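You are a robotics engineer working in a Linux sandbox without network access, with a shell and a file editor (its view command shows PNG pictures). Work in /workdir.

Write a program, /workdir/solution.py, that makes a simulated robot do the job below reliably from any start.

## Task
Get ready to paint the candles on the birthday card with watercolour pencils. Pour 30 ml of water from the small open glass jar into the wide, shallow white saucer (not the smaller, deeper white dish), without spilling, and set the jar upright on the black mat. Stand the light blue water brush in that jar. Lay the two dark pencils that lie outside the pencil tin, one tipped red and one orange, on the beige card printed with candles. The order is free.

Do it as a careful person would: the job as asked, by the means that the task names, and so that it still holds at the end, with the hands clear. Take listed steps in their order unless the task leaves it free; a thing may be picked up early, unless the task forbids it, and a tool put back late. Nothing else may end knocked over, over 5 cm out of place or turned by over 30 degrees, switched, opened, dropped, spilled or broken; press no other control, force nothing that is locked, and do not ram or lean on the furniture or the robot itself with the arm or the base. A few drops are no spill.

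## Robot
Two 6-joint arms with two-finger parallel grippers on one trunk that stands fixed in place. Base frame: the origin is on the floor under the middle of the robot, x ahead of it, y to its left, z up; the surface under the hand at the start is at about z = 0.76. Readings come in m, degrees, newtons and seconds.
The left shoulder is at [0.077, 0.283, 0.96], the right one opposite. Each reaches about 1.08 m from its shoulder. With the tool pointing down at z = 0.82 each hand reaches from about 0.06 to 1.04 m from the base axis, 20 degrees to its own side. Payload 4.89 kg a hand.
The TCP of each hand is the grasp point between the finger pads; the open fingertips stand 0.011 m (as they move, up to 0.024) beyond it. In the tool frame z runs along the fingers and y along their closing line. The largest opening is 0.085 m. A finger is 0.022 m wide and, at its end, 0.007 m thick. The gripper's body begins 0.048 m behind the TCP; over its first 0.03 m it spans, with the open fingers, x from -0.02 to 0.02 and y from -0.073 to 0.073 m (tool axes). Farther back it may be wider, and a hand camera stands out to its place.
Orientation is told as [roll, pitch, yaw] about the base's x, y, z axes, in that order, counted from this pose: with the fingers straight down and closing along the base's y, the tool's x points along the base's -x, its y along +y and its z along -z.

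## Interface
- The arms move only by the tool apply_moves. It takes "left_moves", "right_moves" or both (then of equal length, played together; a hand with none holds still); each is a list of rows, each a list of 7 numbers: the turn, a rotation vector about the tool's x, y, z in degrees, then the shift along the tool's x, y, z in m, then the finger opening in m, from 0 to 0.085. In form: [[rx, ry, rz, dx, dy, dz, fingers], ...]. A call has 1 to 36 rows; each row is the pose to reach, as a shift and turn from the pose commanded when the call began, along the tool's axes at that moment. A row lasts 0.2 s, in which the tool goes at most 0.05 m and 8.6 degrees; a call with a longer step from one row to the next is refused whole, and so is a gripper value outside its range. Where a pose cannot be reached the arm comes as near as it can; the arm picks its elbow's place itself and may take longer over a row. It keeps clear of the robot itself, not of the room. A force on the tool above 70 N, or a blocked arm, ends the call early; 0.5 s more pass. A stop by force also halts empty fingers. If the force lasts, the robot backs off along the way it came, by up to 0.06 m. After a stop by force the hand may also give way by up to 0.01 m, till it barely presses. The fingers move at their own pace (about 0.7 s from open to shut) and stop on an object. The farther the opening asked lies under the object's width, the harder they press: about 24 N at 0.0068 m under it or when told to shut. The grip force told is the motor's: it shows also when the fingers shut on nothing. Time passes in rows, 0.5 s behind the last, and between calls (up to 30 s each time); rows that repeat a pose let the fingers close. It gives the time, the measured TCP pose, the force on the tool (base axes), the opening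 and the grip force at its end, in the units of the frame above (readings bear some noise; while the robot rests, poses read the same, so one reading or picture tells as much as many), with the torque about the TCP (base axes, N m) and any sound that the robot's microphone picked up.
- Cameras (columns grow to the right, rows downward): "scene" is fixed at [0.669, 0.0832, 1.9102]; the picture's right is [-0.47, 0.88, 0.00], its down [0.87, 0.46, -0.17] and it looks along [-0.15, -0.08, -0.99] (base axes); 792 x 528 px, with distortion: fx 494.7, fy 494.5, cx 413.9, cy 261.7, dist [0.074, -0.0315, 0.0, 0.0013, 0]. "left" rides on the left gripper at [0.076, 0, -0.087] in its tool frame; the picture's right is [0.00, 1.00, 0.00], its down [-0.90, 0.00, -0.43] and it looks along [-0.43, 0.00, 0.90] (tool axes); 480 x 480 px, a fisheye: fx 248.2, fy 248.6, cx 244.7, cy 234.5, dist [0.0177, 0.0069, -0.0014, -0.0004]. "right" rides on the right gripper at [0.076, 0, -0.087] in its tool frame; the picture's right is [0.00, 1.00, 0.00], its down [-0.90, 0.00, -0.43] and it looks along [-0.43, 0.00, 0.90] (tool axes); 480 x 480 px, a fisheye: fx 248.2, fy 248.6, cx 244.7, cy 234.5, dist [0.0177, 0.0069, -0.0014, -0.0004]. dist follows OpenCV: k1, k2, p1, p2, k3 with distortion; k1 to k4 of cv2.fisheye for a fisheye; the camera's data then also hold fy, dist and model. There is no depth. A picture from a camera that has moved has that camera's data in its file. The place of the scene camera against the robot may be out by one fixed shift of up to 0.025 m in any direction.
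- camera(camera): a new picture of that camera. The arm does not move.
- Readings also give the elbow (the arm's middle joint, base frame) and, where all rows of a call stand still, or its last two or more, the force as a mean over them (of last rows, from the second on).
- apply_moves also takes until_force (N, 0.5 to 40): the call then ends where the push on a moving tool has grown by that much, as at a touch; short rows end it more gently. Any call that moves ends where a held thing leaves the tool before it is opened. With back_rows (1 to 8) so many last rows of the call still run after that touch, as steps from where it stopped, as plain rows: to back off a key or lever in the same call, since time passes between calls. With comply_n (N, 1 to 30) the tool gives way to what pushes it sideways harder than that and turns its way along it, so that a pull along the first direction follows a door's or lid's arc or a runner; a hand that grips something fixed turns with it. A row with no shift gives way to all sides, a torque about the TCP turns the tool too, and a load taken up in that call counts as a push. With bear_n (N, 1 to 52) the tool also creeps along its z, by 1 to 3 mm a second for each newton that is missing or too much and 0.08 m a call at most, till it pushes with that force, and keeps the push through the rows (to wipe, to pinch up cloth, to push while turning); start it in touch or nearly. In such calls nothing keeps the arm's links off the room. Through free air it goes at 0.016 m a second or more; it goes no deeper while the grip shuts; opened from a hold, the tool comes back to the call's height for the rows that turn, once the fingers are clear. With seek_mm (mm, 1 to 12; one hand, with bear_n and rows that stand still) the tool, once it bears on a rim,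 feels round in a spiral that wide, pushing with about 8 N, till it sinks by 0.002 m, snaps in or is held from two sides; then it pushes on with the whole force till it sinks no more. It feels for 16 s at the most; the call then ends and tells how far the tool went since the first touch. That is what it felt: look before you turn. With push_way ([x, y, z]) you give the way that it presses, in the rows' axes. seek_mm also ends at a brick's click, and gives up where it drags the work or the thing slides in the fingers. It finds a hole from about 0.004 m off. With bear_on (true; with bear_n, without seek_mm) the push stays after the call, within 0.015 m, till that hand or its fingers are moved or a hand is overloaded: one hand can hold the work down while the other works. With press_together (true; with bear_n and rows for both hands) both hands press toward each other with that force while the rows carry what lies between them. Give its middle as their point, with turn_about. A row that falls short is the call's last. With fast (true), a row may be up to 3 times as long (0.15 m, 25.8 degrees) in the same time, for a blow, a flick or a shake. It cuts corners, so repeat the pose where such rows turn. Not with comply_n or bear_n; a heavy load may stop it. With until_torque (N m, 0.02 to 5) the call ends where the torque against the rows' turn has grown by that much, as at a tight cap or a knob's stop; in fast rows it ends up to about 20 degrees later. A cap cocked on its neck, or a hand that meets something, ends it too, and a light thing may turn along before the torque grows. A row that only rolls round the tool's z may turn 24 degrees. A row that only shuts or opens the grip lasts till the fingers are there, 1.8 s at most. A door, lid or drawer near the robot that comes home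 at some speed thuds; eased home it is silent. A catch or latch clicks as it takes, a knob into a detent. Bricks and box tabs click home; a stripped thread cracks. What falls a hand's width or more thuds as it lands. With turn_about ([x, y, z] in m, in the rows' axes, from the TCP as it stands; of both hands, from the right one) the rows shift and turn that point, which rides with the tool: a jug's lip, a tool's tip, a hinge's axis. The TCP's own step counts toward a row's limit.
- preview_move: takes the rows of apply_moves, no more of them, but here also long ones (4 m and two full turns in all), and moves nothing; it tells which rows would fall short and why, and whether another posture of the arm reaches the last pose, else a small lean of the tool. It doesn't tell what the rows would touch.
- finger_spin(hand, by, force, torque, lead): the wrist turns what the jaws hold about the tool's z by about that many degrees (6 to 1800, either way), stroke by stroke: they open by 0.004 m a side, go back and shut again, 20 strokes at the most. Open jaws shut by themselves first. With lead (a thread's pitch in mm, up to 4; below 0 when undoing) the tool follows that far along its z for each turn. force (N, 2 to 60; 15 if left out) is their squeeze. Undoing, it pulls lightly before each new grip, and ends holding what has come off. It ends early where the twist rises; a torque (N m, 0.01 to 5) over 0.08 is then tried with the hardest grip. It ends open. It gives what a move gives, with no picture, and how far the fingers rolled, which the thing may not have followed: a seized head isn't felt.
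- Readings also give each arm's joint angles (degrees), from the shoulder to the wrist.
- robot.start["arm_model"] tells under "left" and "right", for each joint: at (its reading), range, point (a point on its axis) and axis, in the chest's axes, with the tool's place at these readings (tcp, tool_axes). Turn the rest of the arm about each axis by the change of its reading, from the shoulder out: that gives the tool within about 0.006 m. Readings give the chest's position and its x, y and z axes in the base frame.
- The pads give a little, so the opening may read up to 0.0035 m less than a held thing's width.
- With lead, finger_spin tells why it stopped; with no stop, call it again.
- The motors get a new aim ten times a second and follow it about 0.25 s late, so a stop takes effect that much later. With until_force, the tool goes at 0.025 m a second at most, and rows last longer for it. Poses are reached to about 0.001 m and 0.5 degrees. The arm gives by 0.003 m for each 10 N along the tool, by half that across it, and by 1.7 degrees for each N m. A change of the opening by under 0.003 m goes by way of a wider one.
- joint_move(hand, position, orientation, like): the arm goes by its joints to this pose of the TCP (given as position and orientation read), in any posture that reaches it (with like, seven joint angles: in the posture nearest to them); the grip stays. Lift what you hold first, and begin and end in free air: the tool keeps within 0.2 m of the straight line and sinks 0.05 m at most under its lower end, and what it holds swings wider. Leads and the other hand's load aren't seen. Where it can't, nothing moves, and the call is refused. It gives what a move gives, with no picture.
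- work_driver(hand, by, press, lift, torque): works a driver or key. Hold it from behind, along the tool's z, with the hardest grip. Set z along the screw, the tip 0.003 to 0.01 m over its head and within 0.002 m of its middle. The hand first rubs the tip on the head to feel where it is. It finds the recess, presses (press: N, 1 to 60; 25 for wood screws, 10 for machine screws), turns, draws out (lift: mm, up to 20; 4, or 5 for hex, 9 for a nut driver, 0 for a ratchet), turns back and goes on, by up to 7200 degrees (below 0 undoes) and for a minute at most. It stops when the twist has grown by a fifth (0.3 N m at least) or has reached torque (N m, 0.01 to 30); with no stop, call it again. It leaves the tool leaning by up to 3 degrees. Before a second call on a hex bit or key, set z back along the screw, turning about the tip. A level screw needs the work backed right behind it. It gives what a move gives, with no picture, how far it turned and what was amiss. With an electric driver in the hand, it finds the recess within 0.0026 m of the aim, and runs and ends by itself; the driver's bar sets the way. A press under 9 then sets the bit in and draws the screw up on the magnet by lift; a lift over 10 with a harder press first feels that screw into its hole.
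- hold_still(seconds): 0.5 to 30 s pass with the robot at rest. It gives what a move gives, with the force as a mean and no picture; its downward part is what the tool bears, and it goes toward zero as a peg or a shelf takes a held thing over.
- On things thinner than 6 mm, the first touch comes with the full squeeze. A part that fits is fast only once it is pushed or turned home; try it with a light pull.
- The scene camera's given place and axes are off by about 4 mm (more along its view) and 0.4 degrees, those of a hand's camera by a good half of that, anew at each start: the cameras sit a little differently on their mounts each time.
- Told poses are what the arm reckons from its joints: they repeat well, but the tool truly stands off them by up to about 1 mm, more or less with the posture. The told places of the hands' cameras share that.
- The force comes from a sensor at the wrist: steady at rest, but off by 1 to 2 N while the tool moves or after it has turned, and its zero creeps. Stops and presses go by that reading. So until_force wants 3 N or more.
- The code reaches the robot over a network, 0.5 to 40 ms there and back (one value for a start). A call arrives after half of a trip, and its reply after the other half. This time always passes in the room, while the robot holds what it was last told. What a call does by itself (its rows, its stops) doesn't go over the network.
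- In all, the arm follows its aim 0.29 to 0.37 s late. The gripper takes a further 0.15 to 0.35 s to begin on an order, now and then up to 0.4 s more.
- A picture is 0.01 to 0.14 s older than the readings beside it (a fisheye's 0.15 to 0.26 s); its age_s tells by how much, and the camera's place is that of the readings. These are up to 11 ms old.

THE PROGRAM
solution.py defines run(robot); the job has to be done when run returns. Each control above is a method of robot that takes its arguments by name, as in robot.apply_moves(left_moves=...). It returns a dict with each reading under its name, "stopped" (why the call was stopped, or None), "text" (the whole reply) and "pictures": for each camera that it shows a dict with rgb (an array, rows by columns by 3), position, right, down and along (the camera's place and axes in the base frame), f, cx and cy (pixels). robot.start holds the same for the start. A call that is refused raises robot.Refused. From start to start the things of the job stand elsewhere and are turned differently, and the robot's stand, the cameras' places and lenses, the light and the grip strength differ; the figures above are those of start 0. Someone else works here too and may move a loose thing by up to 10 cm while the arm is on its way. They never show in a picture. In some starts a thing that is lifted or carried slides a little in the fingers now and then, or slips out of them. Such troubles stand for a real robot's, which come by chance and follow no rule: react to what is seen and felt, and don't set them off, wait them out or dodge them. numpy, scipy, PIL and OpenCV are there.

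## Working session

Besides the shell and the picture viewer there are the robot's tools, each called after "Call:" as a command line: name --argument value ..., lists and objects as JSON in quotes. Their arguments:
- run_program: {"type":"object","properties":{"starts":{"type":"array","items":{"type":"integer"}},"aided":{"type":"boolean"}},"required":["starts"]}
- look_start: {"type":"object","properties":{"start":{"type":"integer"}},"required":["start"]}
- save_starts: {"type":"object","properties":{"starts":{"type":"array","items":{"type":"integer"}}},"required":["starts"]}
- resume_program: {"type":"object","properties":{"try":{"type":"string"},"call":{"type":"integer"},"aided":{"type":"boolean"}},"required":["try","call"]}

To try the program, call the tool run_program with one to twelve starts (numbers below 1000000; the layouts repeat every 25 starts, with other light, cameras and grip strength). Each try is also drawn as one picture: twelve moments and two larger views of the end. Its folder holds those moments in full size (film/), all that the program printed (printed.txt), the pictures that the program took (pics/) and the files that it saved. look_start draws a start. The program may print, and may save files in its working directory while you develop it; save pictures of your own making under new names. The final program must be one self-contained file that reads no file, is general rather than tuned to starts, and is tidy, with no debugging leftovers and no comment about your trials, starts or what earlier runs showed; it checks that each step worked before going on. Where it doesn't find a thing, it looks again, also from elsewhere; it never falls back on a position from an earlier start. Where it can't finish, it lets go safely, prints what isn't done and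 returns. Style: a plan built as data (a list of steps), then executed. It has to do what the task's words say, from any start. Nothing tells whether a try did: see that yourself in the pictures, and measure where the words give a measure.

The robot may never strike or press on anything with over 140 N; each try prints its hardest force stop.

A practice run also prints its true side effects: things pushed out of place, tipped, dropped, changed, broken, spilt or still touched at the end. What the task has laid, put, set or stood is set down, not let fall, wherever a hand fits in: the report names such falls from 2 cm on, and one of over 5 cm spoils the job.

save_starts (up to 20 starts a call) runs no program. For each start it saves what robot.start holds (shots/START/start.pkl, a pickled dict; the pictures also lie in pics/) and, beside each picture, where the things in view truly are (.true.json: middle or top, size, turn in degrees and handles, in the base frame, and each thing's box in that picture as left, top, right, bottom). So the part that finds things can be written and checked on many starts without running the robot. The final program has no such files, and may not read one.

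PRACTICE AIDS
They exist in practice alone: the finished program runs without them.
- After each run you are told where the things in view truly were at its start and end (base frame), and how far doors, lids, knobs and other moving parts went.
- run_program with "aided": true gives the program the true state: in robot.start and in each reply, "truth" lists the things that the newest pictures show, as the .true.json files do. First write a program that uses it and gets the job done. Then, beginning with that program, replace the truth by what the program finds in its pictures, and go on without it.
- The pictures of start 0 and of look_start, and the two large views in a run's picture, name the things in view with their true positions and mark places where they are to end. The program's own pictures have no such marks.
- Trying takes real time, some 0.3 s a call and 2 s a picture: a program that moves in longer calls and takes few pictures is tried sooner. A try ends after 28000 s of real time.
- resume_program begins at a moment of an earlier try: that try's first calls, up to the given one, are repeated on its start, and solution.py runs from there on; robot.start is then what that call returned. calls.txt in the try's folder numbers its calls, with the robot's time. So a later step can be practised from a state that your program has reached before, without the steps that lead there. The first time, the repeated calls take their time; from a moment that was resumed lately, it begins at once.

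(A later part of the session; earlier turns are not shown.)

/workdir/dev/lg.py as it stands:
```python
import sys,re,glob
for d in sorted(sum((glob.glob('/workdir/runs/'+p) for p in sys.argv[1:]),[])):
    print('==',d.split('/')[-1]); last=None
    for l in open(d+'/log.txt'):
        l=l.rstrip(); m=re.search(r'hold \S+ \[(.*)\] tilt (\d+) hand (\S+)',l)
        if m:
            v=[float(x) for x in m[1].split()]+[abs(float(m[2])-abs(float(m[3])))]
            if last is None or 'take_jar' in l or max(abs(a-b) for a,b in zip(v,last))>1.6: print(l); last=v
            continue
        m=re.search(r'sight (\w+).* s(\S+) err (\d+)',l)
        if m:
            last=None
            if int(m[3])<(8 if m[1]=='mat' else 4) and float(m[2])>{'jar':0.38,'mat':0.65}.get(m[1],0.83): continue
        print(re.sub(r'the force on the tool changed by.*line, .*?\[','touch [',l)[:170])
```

```bash
cd /workdir; python dev/lg.py '028_start78' '028_start77' '028_start85' '028_start80' | cut -c1-130 | grep -v "sight .* 6 \|err 4\|err 5\|seat" | head -150
```

```text
== 028_start77
  0   0.0   -0 MODE 0 4
 16  33.3   68 SHIFT jar [0.0257 0.0966]
 24  57.3  112 SHIFT saucer [ 0.0391 -0.0805]
 39  82.7  168   hold carry [ 2. -0.  3.] tilt 0 hand 0.0 gap 0.0725 y60 p-25
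 59  98.2  249   hold carry [ 3. -0.  3.] tilt 0 hand -0.1 gap 0.0725 y0 p-25
 63 103.2  280   hold tip_jar [3. 0. 4.] tilt 15 hand 15.1 gap 0.0725 y4 p-10
104 151.9  802 STOP stopped in row 15 (right hand): touch [0.6, -0.1, -0.2] [0.2, -0.2, 0.6]
109 160.4  820 pool 41.63
118 176.0  856   hold carry [1. 0. 4.] tilt 0 hand 0.0 gap 0.0728 y60 p-25
142 197.3  934   hold tip_jar [1. 0. 4.] tilt 15 hand 15.2 gap 0.0728 y4 p-10
183 247.6 1307 STOP stopped in row 15 (right hand): touch [0.9, 0.2, -0.3] [-0.1, 0.5, 0.9]
188 256.1 1322 pool 43.94
194 265.4 1338 SHIFT brush [ 0.0055 -0.0413]
208 290.2 1377 SHIFT jar [-0.0213  0.0863]
223 320.4 1443 SHIFT pencil [ 0.0392 -0.0105]
236 337.8 1470 SHIFT card [-0.0657  0.0281]
273 392.0 1578 sight jar 1 [0.671 0.241] 0 s0.38 err 2 0.3s
274 396.1 1582 PRINT Done; about 33 ml poured.
== 028_start78
  0   0.0   -0 MODE 2 9
 35  64.6  153   hold carry [ 2. -0.  4.] tilt 0 hand 0.0 gap 0.0736 y60 p-25
 50  80.8  255 STOP INJECTED jar drop [0.0, -0.2, -0.3] [-0.7, 0.1, 0.9]
 50  80.8  255 PRINT Trouble: the right hand did not get there: INJECTED jar drop
 59  91.3  293 sight jar 1 NONE 0.5s
 85 157.8  559 sight jar 1 [ 0.74  -0.241] 0 s0.35 err 2 0.4s
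 87 159.4  566 sight jar 1 NONE 0.4s
106 213.0  710 sight jar 1 [ 0.747 -0.234] 0 s0.18 err 8 0.4s
110 216.6  722 sight jar 1 [ 0.746 -0.234] 0 s0.22 err 7 0.5s
112 222.3  754 STOP stopped in row 17 (right hand): touch [-0.4, 0.1, -0.1] [-0.4, 0.1, 0.1]
116 227.2  805   hold carry [-6.  0.  2.] tilt 21 hand 0.0 gap 0.0733 y60 p-25
118 229.8  825   hold carry [-6.  2.  1.] tilt 21 hand 0.0 gap 0.0733 y60 p-25
138 255.8 1047   hold carry [-6.  0.  0.] tilt 20 hand 0.1 gap 0.0725 y35 p-25
139 262.1 1095 STOP stopped in row 23 (right hand): touch [-0.1, -0.7, -0.3] [0.0, 0.1, 0.1]
155 288.4 1180   hold carry [1. 0. 4.] tilt 0 hand 0.0 gap 0.0736 y40 p-25
179 310.6 1264   hold tip_jar [ 2. -1.  4.] tilt 15 hand 15.5 gap 0.0736 y-0 p-10
220 360.8 1494 STOP stopped in row 14 (right hand): touch [0.5, -0.1, 0.0] [0.0, 0.5, 0.0]
225 369.1 1509 pool 40.63
234 384.5 1539   hold carry [2. 0. 4.] tilt 0 hand 0.0 gap 0.0736 y35 p-25
258 405.7 1603   hold tip_jar [ 1. -0.  3.] tilt 15 hand 15.1 gap 0.0729 y-0 p-10
274 431.0 1747   hold tip_jar [2. 0. 3.] tilt 16 hand 17.8 gap 0.0725 y-0 p-7
299 454.8 1850 STOP stopped in row 15 (right hand): touch [0.4, -0.1, 0.3] [-0.3, -0.1, 0.0]
304 463.3 1868 pool 42.81
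380 597.3 2132 PRINT Done; about 29 ml poured.
== 028_start80
  0   0.0   -0 MODE 0 14
 16  34.7   82 SHIFT jar [-0.0679  0.0639]
 22  41.0  101 SHIFT saucer [-0.0666  0.0358]
 27  50.4  122   hold carry [2. 0. 4.] tilt 0 hand 0.0 gap 0.0736 y10 p-25
 39  60.1  163 sight past NONE
 57  74.8  223   hold carry [ 2. -0.  4.] tilt 2 hand 0.1 gap 0.0732 y35 p-25
 62  81.6  243 STOP stopped in row 14 (right hand): touch [0.2, -0.3, 0.3] [0.0, 0.2, -1.1]
 76 105.6  308   hold carry [ 2. -0.  5.] tilt 0 hand 0.0 gap 0.0732 y40 p-25
 82 110.5  330   hold carry [ 2. -0.  3.] tilt 0 hand -0.1 gap 0.0732 y30 p-25
 84 112.1  336   hold carry [2. 0. 5.] tilt 0 hand 0.2 gap 0.0732 y27 p-25
 98 123.6  388   hold carry [ 2. -0.  3.] tilt 1 hand -0.2 gap 0.0728 y4 p-25
100 127.1  415   hold tip_jar [ 2. -0.  4.] tilt 15 hand 15.0 gap 0.0728 y4 p-10
143 179.4  962 STOP stopped in row 15 (right hand): touch [0.2, 0.0, 0.4] [0.1, 0.6, 0.7]
148 187.8  981 pool 42.38
154 197.5 1008 SHIFT brush [-0.0589  0.036 ]
170 224.7 1071 SHIFT jar [-0.0279 -0.0459]
172 232.2 1092 sight jar 1 NONE 0.8s
173 240.2 1108 PRINT Trouble: the jar is no longer under the brush
175 246.6 1123 STOP stopped in row 24 (left hand): touch [-0.4, 0.4, 0.8] [2.1, -0.7, -1.1]
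218 343.1 1335 SHIFT pencil [-0.0736 -0.0516]
235 373.6 1385 SHIFT card [-0.0507 -0.0193]
272 431.9 1509 sight jar 1 [0.627 0.256] 0 s0.35 err 3 0.4s
273 435.7 1515 PRINT Done; about 28 ml poured.
== 028_start85
  0   0.0   -0 MODE 0 9
 16  33.7   72 SHIFT jar [ 0.059  -0.0166]
 22  39.3   91 SHIFT saucer [0.0479 0.0116]
 27  48.6  115   hold carry [2. 1. 6.] tilt 0 hand 0.0 gap 0.0745 y10 p-25
 29  50.2  124   hold carry [ 2. -0.  4.] tilt 0 hand -0.2 gap 0.0745 y8 p-25
 35  54.1  157   hold carry [ -4.   1. -10.] tilt 22 hand -0.2 gap 0.0736 y5 p-25
 41  60.6  248   hold carry [-4.  1. -9.] tilt 22 hand 0.1 gap 0.0736 y8 p-25
 62  88.2  594 STOP stopped in row 18 (right hand): touch [-0.1, -0.2, -0.2] [-0.3, -1.0, -1.3]
 76 112.1  679   hold carry [ -1.  -0. -16.] tilt 1 hand 0.0 gap 0.0731 y40 p-25
 90 124.5  733   hold carry [  0.  -0. -17.] tilt 4 hand -0.2 gap 0.0728 y20 p-25
 92 126.8  741   hold carry [  0.   0. -17.] tilt 2 hand 3.1 gap 0.0728 y17 p-22
102 136.6  781   hold tip_jar [  0.  -0. -17.] tilt 2 hand 2.9 gap 0.0728 y4 p-22
131 160.9  872 STOP stopped in row 14 (right hand): touch [-0.6, -0.5, -0.3] [0.8, 0.1, -1.9]
145 185.2  922   hold carry [1. 0. 4.] tilt 0 hand 0.0 gap 0.0725 y40 p-25
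169 207.0 1019   hold tip_jar [1. 0. 5.] tilt 15 hand 14.9 gap 0.0725 y4 p-10
201 246.7 1329   hold carry [ 2. -0.  4.] tilt 4 hand -0.1 gap 0.072 y27 p-25
203 248.7 1336   hold carry [2. 0. 4.] tilt 4 hand 5.0 gap 0.072 y27 p-20
212 259.0 1363 STOP stopped in row 15 (right hand): touch [-0.5, -0.1, 0.2] [0.2, 0.2, 0.0]
217 267.7 1377 pool 42.44
223 277.1 1397 SHIFT brush [-0.0447  0.0285]
237 302.1 1443 SHIFT jar [-0.048   0.0176]
251 330.2 1499 SHIFT pencil [-0.0269  0.0689]
266 349.5 1528 SHIFT card [-0.0207 -0.0546]
304 407.9 1646 PRINT Done; about 28 ml poured.
```

```bash
cd /workdir && cat dev/mk.sh && dev/mk.sh && wc -l solution.py && grep -n -i -E "hook|inject|truth|debug|open\(|pickle|imwrite|\.save" solution.py
```

```text
#!/bin/bash
cd /workdir/dev; cat p0*.py p1*.py p2*.py p3*.py p4*.py p5*.py p6*.py $@ > ../solution.py; python -c "
import ast;ast.parse(open('/workdir/solution.py').read())"; wc -l ../solution.py
1382 ../solution.py
1382 solution.py
```

```bash
cd /workdir && sed -n 1,480p solution.py
```

```text
"""Gets a craft table ready for painting a birthday card with watercolour pencils.

The job is a list of steps (make_plan) that execute() works through. Things are found with the hand
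cameras: roughly from high up, then again from close by just before they are touched. Lengths are
in metres and angles in degrees, in the base frame unless a name or comment says otherwise.
"""
from collections import namedtuple
from functools import partial
from itertools import product

import cv2
import numpy as np
from scipy import ndimage
from scipy.spatial.transform import Rotation

TOOL_DOWN = np.diag([-1.0, 1.0, -1.0])     # the tool's axes at zero roll, pitch and yaw
TABLE_Z, MAT_Z, CARD_Z = 0.7595, 0.762, 0.763

JAR_RADIUS, JAR_HEIGHT = 0.037, 0.052
JAR_FLOOR = 0.0085                         # height of the jar's inner floor
SAUCER_RADIUS, SAUCER_HEIGHT = 0.056, 0.014
MAT_SIZE, CARD_SIZE = (0.444, 0.695), (0.216, 0.140)
MAT_RULING = 0.0126                        # spacing of the lines printed on the mat
MAT_CELL = 0.002                           # spacing of the map that is kept of the mat
PENCIL_LENGTH, PENCIL_WIDTH = 0.172, 0.0075
BRUSH_LENGTH, BRUSH_WIDTH = 0.155, 0.013
BRUSH_HOLD = 0.098                         # from the butt; this part stays outside the jar

Pose = namedtuple("Pose", "at yaw pitch")            # of a TCP whose closing line is level
Sighting = namedtuple("Sighting", "at angle score")  # a thing's middle (x, y) and its heading
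# How the jar sits in a hand: the way from the TCP to its foot while it is upright, the hand's pitch
# at which it is upright, and how far it leans toward one finger.
Seat = namedtuple("Seat", "foot pitch roll")
Step = namedtuple("Step", "goal action check needs")


class Trouble(Exception):
    """Something did not go as intended; the step may be tried again."""


def heading(angle):
    return np.array([np.cos(np.radians(angle)), np.sin(np.radians(angle))])


def bearing(vector):
    return np.degrees(np.arctan2(vector[1], vector[0]))


def wrap(angle, period=360):
    return (angle + period / 2) % period - period / 2


def point(xy, z):
    return np.array([xy[0], xy[1], z], float)


def distance(a, b):
    return float(np.linalg.norm(np.subtract(a, b)))


def turn(yaw, pitch=0.0):
    """Rotation that tips forward by pitch and then swings round the vertical by yaw."""
    (cy, sy), (cp, sp) = heading(yaw), heading(pitch)
    return np.array([[cy * cp, -sy, cy * sp], [sy * cp, cy, sy * sp], [-sp, 0.0, cp]])


def raised(pose, by):
    return pose._replace(at=pose.at + [0, 0, by])


def between(a, b, share):
    return type(a)(*(u + (v - u) * share for u, v in zip(a, b)))


# -------------------------------------------------------------------------------------- pictures

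# Logarithms of brightness, red over blue and red over green: their differences do not depend on
# how bright the room is.
Tones = namedtuple("Tones", "light warmth redness seen")


class View:
    """One picture of a hand camera, with the geometry of the camera and the hand."""

    FIELD = 1.05        # radians from the optical axis

    def __init__(self, picture, arm):
        self.lens, self.gap = picture, arm.gap
        self.tcp, self.tool_axes = arm.measured()
        self.axes = np.array([picture["right"], picture["down"], picture["along"]], float).T
        self.calibrate(arm)

    def calibrate(self, arm):
        """Applies what is known of this camera's true place and colour cast."""
        self.eye = self.lens["position"] + self.tool_axes @ arm.camera_offset
        self.rgb = np.float32(self.lens["rgb"] * arm.white_balance)
        red, green, blue = cv2.split(np.log(self.rgb + 8))
        rays = self.rays()
        clear = (rays @ self.axes[:, 2] > np.cos(self.FIELD)) & ~self.meets_hand(rays)
        self.tones = np.float32(np.dstack([np.log(self.rgb.mean(-1) + 8), red - blue, red - green, clear]))

    def spread(self, angle):
        return angle * np.polyval([*self.lens["dist"][::-1], 1], angle ** 2)

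    def rays(self):
        """The direction in which each pixel looks."""
        rows, columns = np.indices(self.rgb.shape[:2])
        x, y = (columns - self.lens["cx"]) / self.lens["f"], (rows - self.lens["cy"]) / self.lens["fy"]
        radius, angles = np.maximum(np.hypot(x, y), 1e-9), np.linspace(0, 1.5, 300)
        angle = np.interp(radius, self.spread(angles), angles)
        return np.dstack([x * np.sin(angle) / radius, y * np.sin(angle) / radius, np.cos(angle)]) @ self.axes.T

    def meets_hand(self, rays):
        eye, rays = (self.eye - self.tcp) @ self.tool_axes, rays @ self.tool_axes
        hidden = np.zeros(rays.shape[:-1], bool)
        for x in (0.014, 0.004, -0.004, -0.012):
            reach = (x - eye[0]) / np.minimum(rays[..., 0], -1e-6)
            y, z = np.abs(eye[1] + reach * rays[..., 1]) - self.gap / 2, eye[2] + reach * rays[..., 2]
            finger = (z < 0.026 - 1.6 * self.gap ** 2) & (y > -0.003) & ((y < 0.02) | (z < -0.01))
            hidden |= finger | (z < -0.04) | ((z < -0.022) & (y > -0.014))
        return hidden

    def hide(self, points):
        """Marks what lies behind the convex body through these points as unseen."""
        outline = cv2.convexHull(np.int32(np.column_stack(self.pixels(points))))
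        self.tones[cv2.fillConvexPoly(np.zeros(self.rgb.shape[:2], np.uint8), outline, 1) > 0, 3] = 0

    def pixels(self, points):
        x, y, z = np.moveaxis(np.float32((points - self.eye) @ self.axes), -1, 0)
        side = np.maximum(np.hypot(x, y), 1e-9)
        scale = np.float32(self.spread(np.minimum(np.arctan2(side, z), 1.5)) / side)
        return (np.float32(self.lens["cx"] + self.lens["f"] * x * scale),
                np.float32(self.lens["cy"] + self.lens["fy"] * y * scale))

    def read(self, image, points):
        """Values of an image of this picture's size at a two-dimensional array of points."""
        return cv2.remap(image, *self.pixels(points), cv2.INTER_LINEAR)

    def sample(self, points):
        *tones, clear = cv2.split(self.read(self.tones, points))
        return Tones(*tones, clear > 0.99)

    def probe(self, shape, places):
        """Tones of a shape's points (along, across, z), a row for each place (x, y, heading)."""
        x, y, angle = np.atleast_2d(places).T[..., None]
        (cos, sin), (along, across, z) = heading(angle), shape.T
        return self.sample(np.stack(np.broadcast_arrays(
            x + cos * along - sin * across, y + sin * along + cos * across, z), axis=-1))


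def grid(*axes):
    """Every combination of the values along the axes, one a row."""
    return np.stack(np.meshgrid(*axes, indexing="ij"), axis=-1).reshape(-1, len(axes)).astype(float)


def rings(profile, angles):
    """Points at these angles on level circles, given as (radius, z), circle by circle."""
    radius, z = np.array(profile, float).T[..., None]
    cos, sin = heading(angles)
    return np.stack(np.broadcast_arrays(radius * cos, radius * sin, z), axis=-1).reshape(-1, 3)


def ramp(value, low, high):
    return np.clip((value - low) / (high - low), 0.0, 1.0)


def share(values, seen, least=0.6):
    """Mean of what is seen of each row; it fades where less than the least part is seen."""
    return (values * seen).mean(-1) / np.maximum(seen.mean(-1), least)


def refine(score, guess, steps, rounds=4):
    """Climbs from guess to a maximum of score in ever finer steps. Returns its place and height."""
    best, moves = np.array(guess, float), grid(*([0, -step, step] if step else [0] for step in steps))
    for _ in range(10 * rounds):
        scores = score(best + moves)
        best += moves[np.argmax(scores)]
        if np.argmax(scores) == 0:
            moves, rounds = moves / 2, rounds - 1
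            if not rounds:
                break
    return best, float(scores.max())


def search(score, places, steps, count=3, spacing=0.03):
    """Sightings at the best few of the places, kept apart and refined, the best first."""
    if not len(places):
        return []
    scores = np.concatenate([score(part) for part in np.array_split(places, len(places) // 1500 + 1)])
    found = []
    while len(found) < count and scores.max() > -np.inf:
        guess = places[np.argmax(scores)]
        scores[np.linalg.norm(places[:, :2] - guess[:2], axis=1) < spacing] = -np.inf
        best, height = refine(score, guess, steps)
        found.append(Sighting(best[:2], wrap(best[2]), height))
    return sorted(found, key=lambda sighting: -sighting.score)


def around(xy, reach):
    return [(middle - reach, middle + reach) for middle in xy[:2]]


def spots(area, cell, *more):
    return grid(*(np.arange(low, high, cell) for low, high in area), *more)


def camera_shift(views):
    """How far a hand camera sits from its told place (tool axes), by the outline of its fingers."""
    half, margin, parts = views[0].gap / 2, 0.0015, np.linspace(0.1, 0.9, 10)[:, None]
    corners = np.array([[0.011, half + 0.006, 0.011], [0.011, half, 0.011],
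                        [-0.011, half, 0.011], [-0.011, half, -0.0265]])
    outline = np.vstack([a + parts * (b - a) for a, b in zip(corners, corners[1:])])
    outward = np.repeat([[0, 0, margin], [0, 0, margin], [-margin, 0, 0]], len(parts), axis=0)

    def contrast(shifts):
        total = 0.0
        for view, finger, side in product(views, ([1, 1, 1], [1, -1, 1]), (1, -1)):
            points = (outline + side * outward) * finger - shifts[:, None]
            total += side * np.exp(view.sample(view.tcp + points @ view.tool_axes.T).light).mean(1)
        return total

    shifts = grid(*[np.arange(-0.01, 0.0101, 0.001)] * 3)
    return refine(contrast, shifts[np.argmax(contrast(shifts))], [0.0005] * 3, rounds=2)[0]


def colour_gains(view):
    """Gains that make the brightest patch on the table, the white paper, neutral."""
    x, y = np.mgrid[0.5:1.05:0.004, -0.3:0.4:0.004]
    table = view.sample(np.dstack([x, y, np.full_like(x, MAT_Z)]))
    level = cv2.erode((table.light - np.abs(table.warmth)) * table.seen, np.ones((9, 9)))
    paper = level >= np.percentile(level, 99)
    gains = np.exp([0.0, np.median(table.redness[paper]), np.median(table.warmth[paper])])
    return gains / gains.mean()


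# --------------------------------------------------------------------------------------- finders
# Each takes a view and an area ((x from, to), (y from, to)) and returns sightings, the best first.

def outline_score(view, outline, margins, measure, least):
    """Scores places by how the tones just inside outline(0) differ from those just outside."""
    inner, outer = (np.vstack([outline(side * margin) for margin in margins]) for side in (-1, 1))

    def score(places):
        thing, ground = view.probe(inner, places), view.probe(outer, places)
        return share(measure(thing, ground), thing.seen & ground.seen, least)
    return score


def rectangle(size, z, margin):
    parts, (length, width) = np.linspace(-0.45, 0.45, 8), size
    return np.vstack([grid(parts * length, [-width / 2 - margin, width / 2 + margin], [z]),
                      grid([-length / 2 - margin, length / 2 + margin], parts * width, [z])])


def find_outline(view, outline, measure, places, cell, spin, floor, least=0.6):
    rough = search(outline_score(view, outline, [cell], measure, least), places, [cell / 2, cell / 2, spin])
    fine = search(outline_score(view, outline, [cell, cell / 2, 0.0015], measure, least),
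                  np.array([[*s.at, s.angle] for s in rough]), [cell / 2, cell / 2, spin])
    return [s._replace(angle=wrap(s.angle, 180)) for s in fine if s.score > floor]


def find_mat(view, area):
    def dark_on_wood(mat, wood):
        return ramp(wood.warmth - mat.warmth, 0.05, 0.2) * ramp(wood.light - mat.light, 0.1, 0.5)

    return find_outline(view, partial(rectangle, MAT_SIZE, MAT_Z), dark_on_wood,
                        spots(area, 0.02, np.arange(-24, 25, 4)), 0.02, 2, floor=0.55)


def find_card(view, area, least=0.6):
    def beige_on_mat(card, mat):
        beige = ramp(card.warmth - card.redness, 0.04, 0.08) * ramp(card.redness, 0.16, 0.11)
        return beige * ramp(card.light - mat.light, 0.1, 0.4)

    return find_outline(view, partial(rectangle, CARD_SIZE, CARD_Z), beige_on_mat,
                        spots(area, 0.015, np.arange(0, 180, 9)), 0.012, 3, 0.65, least)


def find_saucer(view, area, least=0.6):
    """Told from the smaller dish by the size of its white rim."""
    def rim(margin):
        return rings([(SAUCER_RADIUS + margin, TABLE_Z + SAUCER_HEIGHT)], np.arange(0, 360, 7.5))

    def white_on_table(china, table):
        bluer = (china.light - china.warmth) - (table.light - table.warmth)
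        return ramp(bluer, 0.1, 0.35) * ramp(np.abs(china.warmth - china.redness), 0.2, 0.14)

    return find_outline(view, rim, white_on_table, spots(area, 0.005, [0]), 0.005, 0, 0.7, least)


def map_mat(view, mat):
    """A grid of points on the mat, whether each shows bare, ruled mat, and the middle of the
    pencil tin, which is the largest dark patch without the ruling."""
    length, width = MAT_SIZE
    x, y = np.mgrid[-length / 2:length / 2:MAT_CELL, -width / 2:width / 2:MAT_CELL]
    points = np.dstack([x, y, 0 * x]) @ turn(mat.angle).T + point(mat.at, MAT_Z)
    tones = view.sample(points)
    ground = ndimage.gaussian_filter(ndimage.grey_opening(tones.light, 4), 1)
    lines = tones.light - ndimage.gaussian_filter(tones.light, 3)
    ruling = np.minimum(*(np.abs(ndimage.gaussian_filter(lines * np.exp(2j * np.pi * w / MAT_RULING), 9))
                          for w in (x, y)))
    margin = (np.abs(x) > length / 2 - 0.035) | (np.abs(y) > width / 2 - 0.035)
    ruled = (ruling > 0.25 * np.percentile(ruling, 85)) | margin
    dark = (ground < np.percentile(ground, 95) - 0.6) & tones.seen
    grey = np.abs(ndimage.gaussian_filter(tones.warmth, 1.5)) < 0.25
    tin = points.reshape(-1, 3)[np.argmax(ndimage.distance_transform_edt(dark & ~ruled))]
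    return points[..., :2], ruled & dark & grey, Sighting(tin[:2], 0.0, 1.0)


def rod_score(view, stretches, flank):
    """Scores rods (x, y, heading, z, slope) by stretches of (points along it, measure, weight).
    A measure compares the tones on the rod's middle line with those at one side of it."""
    def score(rods):
        x, y, angle, z, slope = rods.T[..., None]
        (cos, sin), (run, rise), total = heading(angle), heading(slope), 1.0
        for along, measure, weight in stretches:
            middle, left, right = (
                view.sample(np.dstack([x + cos * run * along - sin * side, y + sin * run * along + cos * side,
                                       z + rise * along])) for side in (0, flank, -flank))
            values = np.minimum(measure(middle, left), measure(middle, right))
            total = total * (1 - weight + weight * share(values, middle.seen & left.seen & right.seen))
        return total
    return score


def marks(view, area, z, radius, measure, floor):
    """The places where measure(tones) stands out most from its surroundings."""
    x, y = np.meshgrid(*(np.arange(low - 0.09, high + 0.09, 0.002) for low, high in area), indexing="ij")
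    tones = view.sample(np.dstack([x, y, np.full_like(x, z)]))
    size = 2 * round(radius / 0.002) + 1
    height = ndimage.white_tophat(ndimage.gaussian_filter(measure(tones), size / 8), 2 * size) * tones.seen
    top = (height == ndimage.maximum_filter(height, size)) & (height > floor)
    return np.column_stack([x[top], y[top]])[np.argsort(-height[top])[:60]]


def swung_about(pivots, along, step, z):
    """Level rods at all headings whose point at along lies on one of the pivots."""
    index, offset, angle, z, slope = grid(range(len(pivots)), along, np.arange(0, 360, step), [z], [0]).T
    return np.column_stack([pivots[index.astype(int)] - (offset * heading(angle)).T, angle, z, slope])


def distinct(sightings, area, floor):
    """The good sightings within the area, the best first, each thing once."""
    kept = []
    for new in sorted(sightings, key=lambda sighting: -sighting.score):
        inside = all(low <= value <= high for value, (low, high) in zip(new.at, area))
        if inside and new.score > floor and all(distance(new.at, old.at) > 0.015 for old in kept):
            kept.append(new)
    return kept


def lies_in_tin(view, pencil):
    """Whether a row of dark pencils with vivid caps lies alongside this one."""
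    place, sides = [*pencil.at, pencil.angle], np.arange(-28, 29) * 0.002
    caps = view.probe(grid([0.079], sides, [CARD_Z + 0.002]), place)
    bodies = view.probe(grid(np.linspace(-0.06, 0.06, 13), sides, [CARD_Z + 0.002]), place)
    light = bodies.light.reshape(13, -1).mean(0)
    pencils = ((caps.redness > 0.3) | (caps.warmth < -0.25) | ~caps.seen)[0] & (light < light[28] + 0.4)
    return max(pencils[sides > 0.007].mean(), pencils[sides < -0.007].mean()) > 0.3


def find_pencils(view, area):
    """Lone dark pencils with a red or orange cap; the heading points to the cap."""
    def darker(pencil, ground):
        contrast = ndimage.uniform_filter1d(ground.light - pencil.light, 4)     # evens out the mat's ruling
        return np.tanh(np.maximum(contrast, 0) / 0.3) * ramp(pencil.redness, 0.3, 0.2)

    def redder(cap, ground):
        return np.tanh(np.maximum(cap.redness - np.maximum(ground.redness, 0.1), 0) / 0.2)

    def bare(cone, _):
        return ramp(cone.warmth, 0.1, 0.3)

    z = TABLE_Z + 0.005
    stretches = [(np.linspace(-0.066, 0.066, 43), darker, 1.0), (np.linspace(0.076, 0.082, 3), redder, 0.9),
                 (np.linspace(-0.077, -0.073, 2), bare, 0.4)]
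    caps = marks(view, area, z, 0.006, lambda tones: tones.redness, 0.1)
    found = search(rod_score(view, stretches, 0.009), swung_about(caps, [0.079], 2, z),
                   [0.002, 0.002, 1.5, 0, 0], count=6, spacing=0.015)
    return [pencil for pencil in distinct(found, area, floor=0.35) if not lies_in_tin(view, pencil)]


def brush_score(view, origin):
    """Scores rods whose given point lies origin from the butt: a blue barrel, then a white ferrule."""
    def bluer(barrel, ground):
        return np.tanh(np.maximum(np.minimum(ground.warmth, 0) - barrel.warmth, 0) / 0.25)

    def white(ferrule, ground):
        return ramp(np.abs(ferrule.warmth), 0.3, 0.15) * np.tanh(np.abs(ferrule.light - ground.light) / 0.3)

    return rod_score(view, [(np.linspace(0.003, 0.1, 17) - origin, bluer, 1.0),
                            (np.linspace(0.105, 0.13, 7) - origin, white, 0.35)], 0.014)


def find_brush(view, area):
    """The brush lying flat; the heading points from the butt to the bristles."""
    z = MAT_Z + BRUSH_WIDTH / 2
    blues = marks(view, area, z, 0.01, lambda tones: -np.minimum(tones.warmth, 0), 0.12)
    found = search(brush_score(view, BRUSH_LENGTH / 2), swung_about(blues, np.arange(-0.065, 0.02, 0.01), 6, z),
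                   [0.004, 0.004, 3, 0, 0], count=4, spacing=0.01)
    return distinct(found, area, floor=0.8)


def brush_stands_in(view, jar):
    """Whether the brush leans out of the jar with its butt on the floor."""
    angle, aside, back, z, slope = grid(np.arange(0, 360, 3), np.arange(-2, 3) * 0.004, [0.022, 0.027, 0.032],
                                        [MAT_Z + JAR_FLOOR + 0.004], [37, 40, 43, 46]).T
    butts = jar.at + (aside * heading(angle + 90) - back * heading(angle)).T
    return brush_score(view, 0.0)(np.column_stack([butts, angle, z, slope])).max() > 0.45


JAR_RINGS = [*product((0.0305, 0.0335, 0.0365), (0.051, 0.047, 0.043, 0.039, 0.035)), (0.0365, 0.031)]


def ring_score(view, profile, step, evenness):
    """Scores places by how closely the picture's edges run along these circles round them."""
    light = cv2.GaussianBlur(view.tones[..., 0], (0, 0), 0.7)
    gx, gy = cv2.Scharr(light, -1, 1, 0) / 32, cv2.Scharr(light, -1, 0, 1) / 32
    xx, yy, xy = (cv2.GaussianBlur(part, (0, 0), 0.8) for part in (gx * gx, gy * gy, gx * gy))
    edges = np.dstack([yy - xx, -2 * xy]) * (view.tones[..., 3] / (xx + yy + 0.02 ** 2))[..., None]
    shape = rings(profile, np.arange(0, 360, step)).reshape(len(profile), -1, 3) + [0, 0, MAT_Z]

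    def score(places):
        u, v = view.pixels(shape + (places * [1, 1, 0])[:, None, None])
        du, dv = (np.roll(w, -1, axis=-1) - np.roll(w, 1, axis=-1) for w in (u, v))
        u, v, du, dv = (w.reshape(len(places), -1) for w in (u, v, du, dv))
        cos, sin = cv2.split(cv2.remap(edges, u, v, cv2.INTER_LINEAR))
        ways = np.exp(2j * np.arctan2(dv, du))
        ways -= ways.mean(-1, keepdims=True)        # so that parallel stripes score nothing
        sectors = (cos * ways.real + sin * ways.imag).reshape(len(places), len(profile), 12, -1).mean((1, 3))
        return sectors.mean(-1) - evenness * sectors.std(-1)
    return score


def glassiness(view, at):
    """From 0 to 1: whether the neck of a jar there is colourless and full of fine glints."""
    light, patch = cv2.GaussianBlur(view.tones[..., 0], (0, 0), 0.6), np.ones((5, 5), np.uint8)
    glints = cv2.morphologyEx(light, cv2.MORPH_CLOSE, patch) - cv2.morphologyEx(light, cv2.MORPH_OPEN, patch)
    neck = rings(JAR_RINGS, np.arange(0, 360, 5))[None] + point(at, MAT_Z)
    return (ramp(np.median(view.read(glints, neck)), 0.03, 0.07)
            * ramp(np.median(view.sample(neck).warmth), 0.32, 0.22))


def find_jar(view, area, floor=0.25):
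    """The clear jar shows as many edges that all run round one upright axis."""
    rough, fine = ring_score(view, JAR_RINGS[::3], 10, 1.0), ring_score(view, JAR_RINGS, 3, 0.0)
    found = []
    for jar in search(rough, spots(area, 0.005, [0]), [0.002, 0.002, 0], count=5):
        at = search(fine, spots(around(jar.at, 0.006), 0.001, [0]), [0.0005, 0.0005, 0], count=1)[0].at
        found.append(Sighting(at, 0.0, jar.score * glassiness(view, at)))
    return distinct(found, area, floor)


# The arcs that show on the jar from close by: radius and height in mm, from what angle to what angle
# on either side of the point nearest to the camera, and how bright (dark, if negative).
JAR_ARCS = [(31.8, 4.5, 0, 25, 2), (34.0, 4.7, 0, 22, -1), (33.0, 4.7, 30, 48, 1),              # foot
            (36.0, 9.5, 60, 75, 1), (36.5, 21.5, 62, 78, 1),                                    # wall
            (37.0, 31.3, 58, 80, 1), (37.5, 32.3, 0, 55, 1), (36.0, 32.5, 72, 88, 1),           # shoulder
            (35.7, 38.5, 0, 35, -1), (34.6, 39.8, 0, 55, 1), (36.0, 42.5, 55, 72, 1),           # neck
            (36.5, 44.8, 0, 45, 2), (36.0, 45.8, 0, 45, -2), (35.5, 46.6, 0, 45, 1),            # near rim
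            (36.8, 44.8, 58, 80, 1), (34.0, 45.5, 58, 75, -1), (36.0, 48.0, 65, 85, 1),         # its sides
            (30.0, 43.6, 120, 180, -2), (33.0, 45.5, 115, 180, 1), (32.5, 39.7, 130, 180, 1)]   # far rim
NEAR_RIM = np.array([-0.036, 0, 0.046])


def jar_in_hand(view, guess, may_swing):
    """The Seat of the held jar, sought first near the guess, and how well the picture matches it."""
    light = np.ascontiguousarray(view.tones[..., 0])
    lines = np.tanh((cv2.GaussianBlur(light, (0, 0), 0.8) - cv2.GaussianBlur(light, (0, 0), 2.5)) / 0.06)
    shape = np.vstack([rings([(radius, z)], 180 + np.outer([1, -1], np.linspace(start, end, 9)[1::2]).ravel())
                       for radius, z, start, end, _ in JAR_ARCS]) / 1000 - NEAR_RIM
    weights = np.repeat([arc[-1] for arc in JAR_ARCS], 8)
    hand = view.tool_axes @ TOOL_DOWN
    eye = (view.eye - view.tcp) @ hand

    def placed(fits):
        """A fit is the near rim's distance and dip from the camera, its y, a pitch and a roll."""
        far, dip, y, pitch, roll = fits.T
        ahead, below = far * heading(dip)
        axes = Rotation.from_euler("YX", np.column_stack([-pitch, roll]), degrees=True).as_matrix()
```

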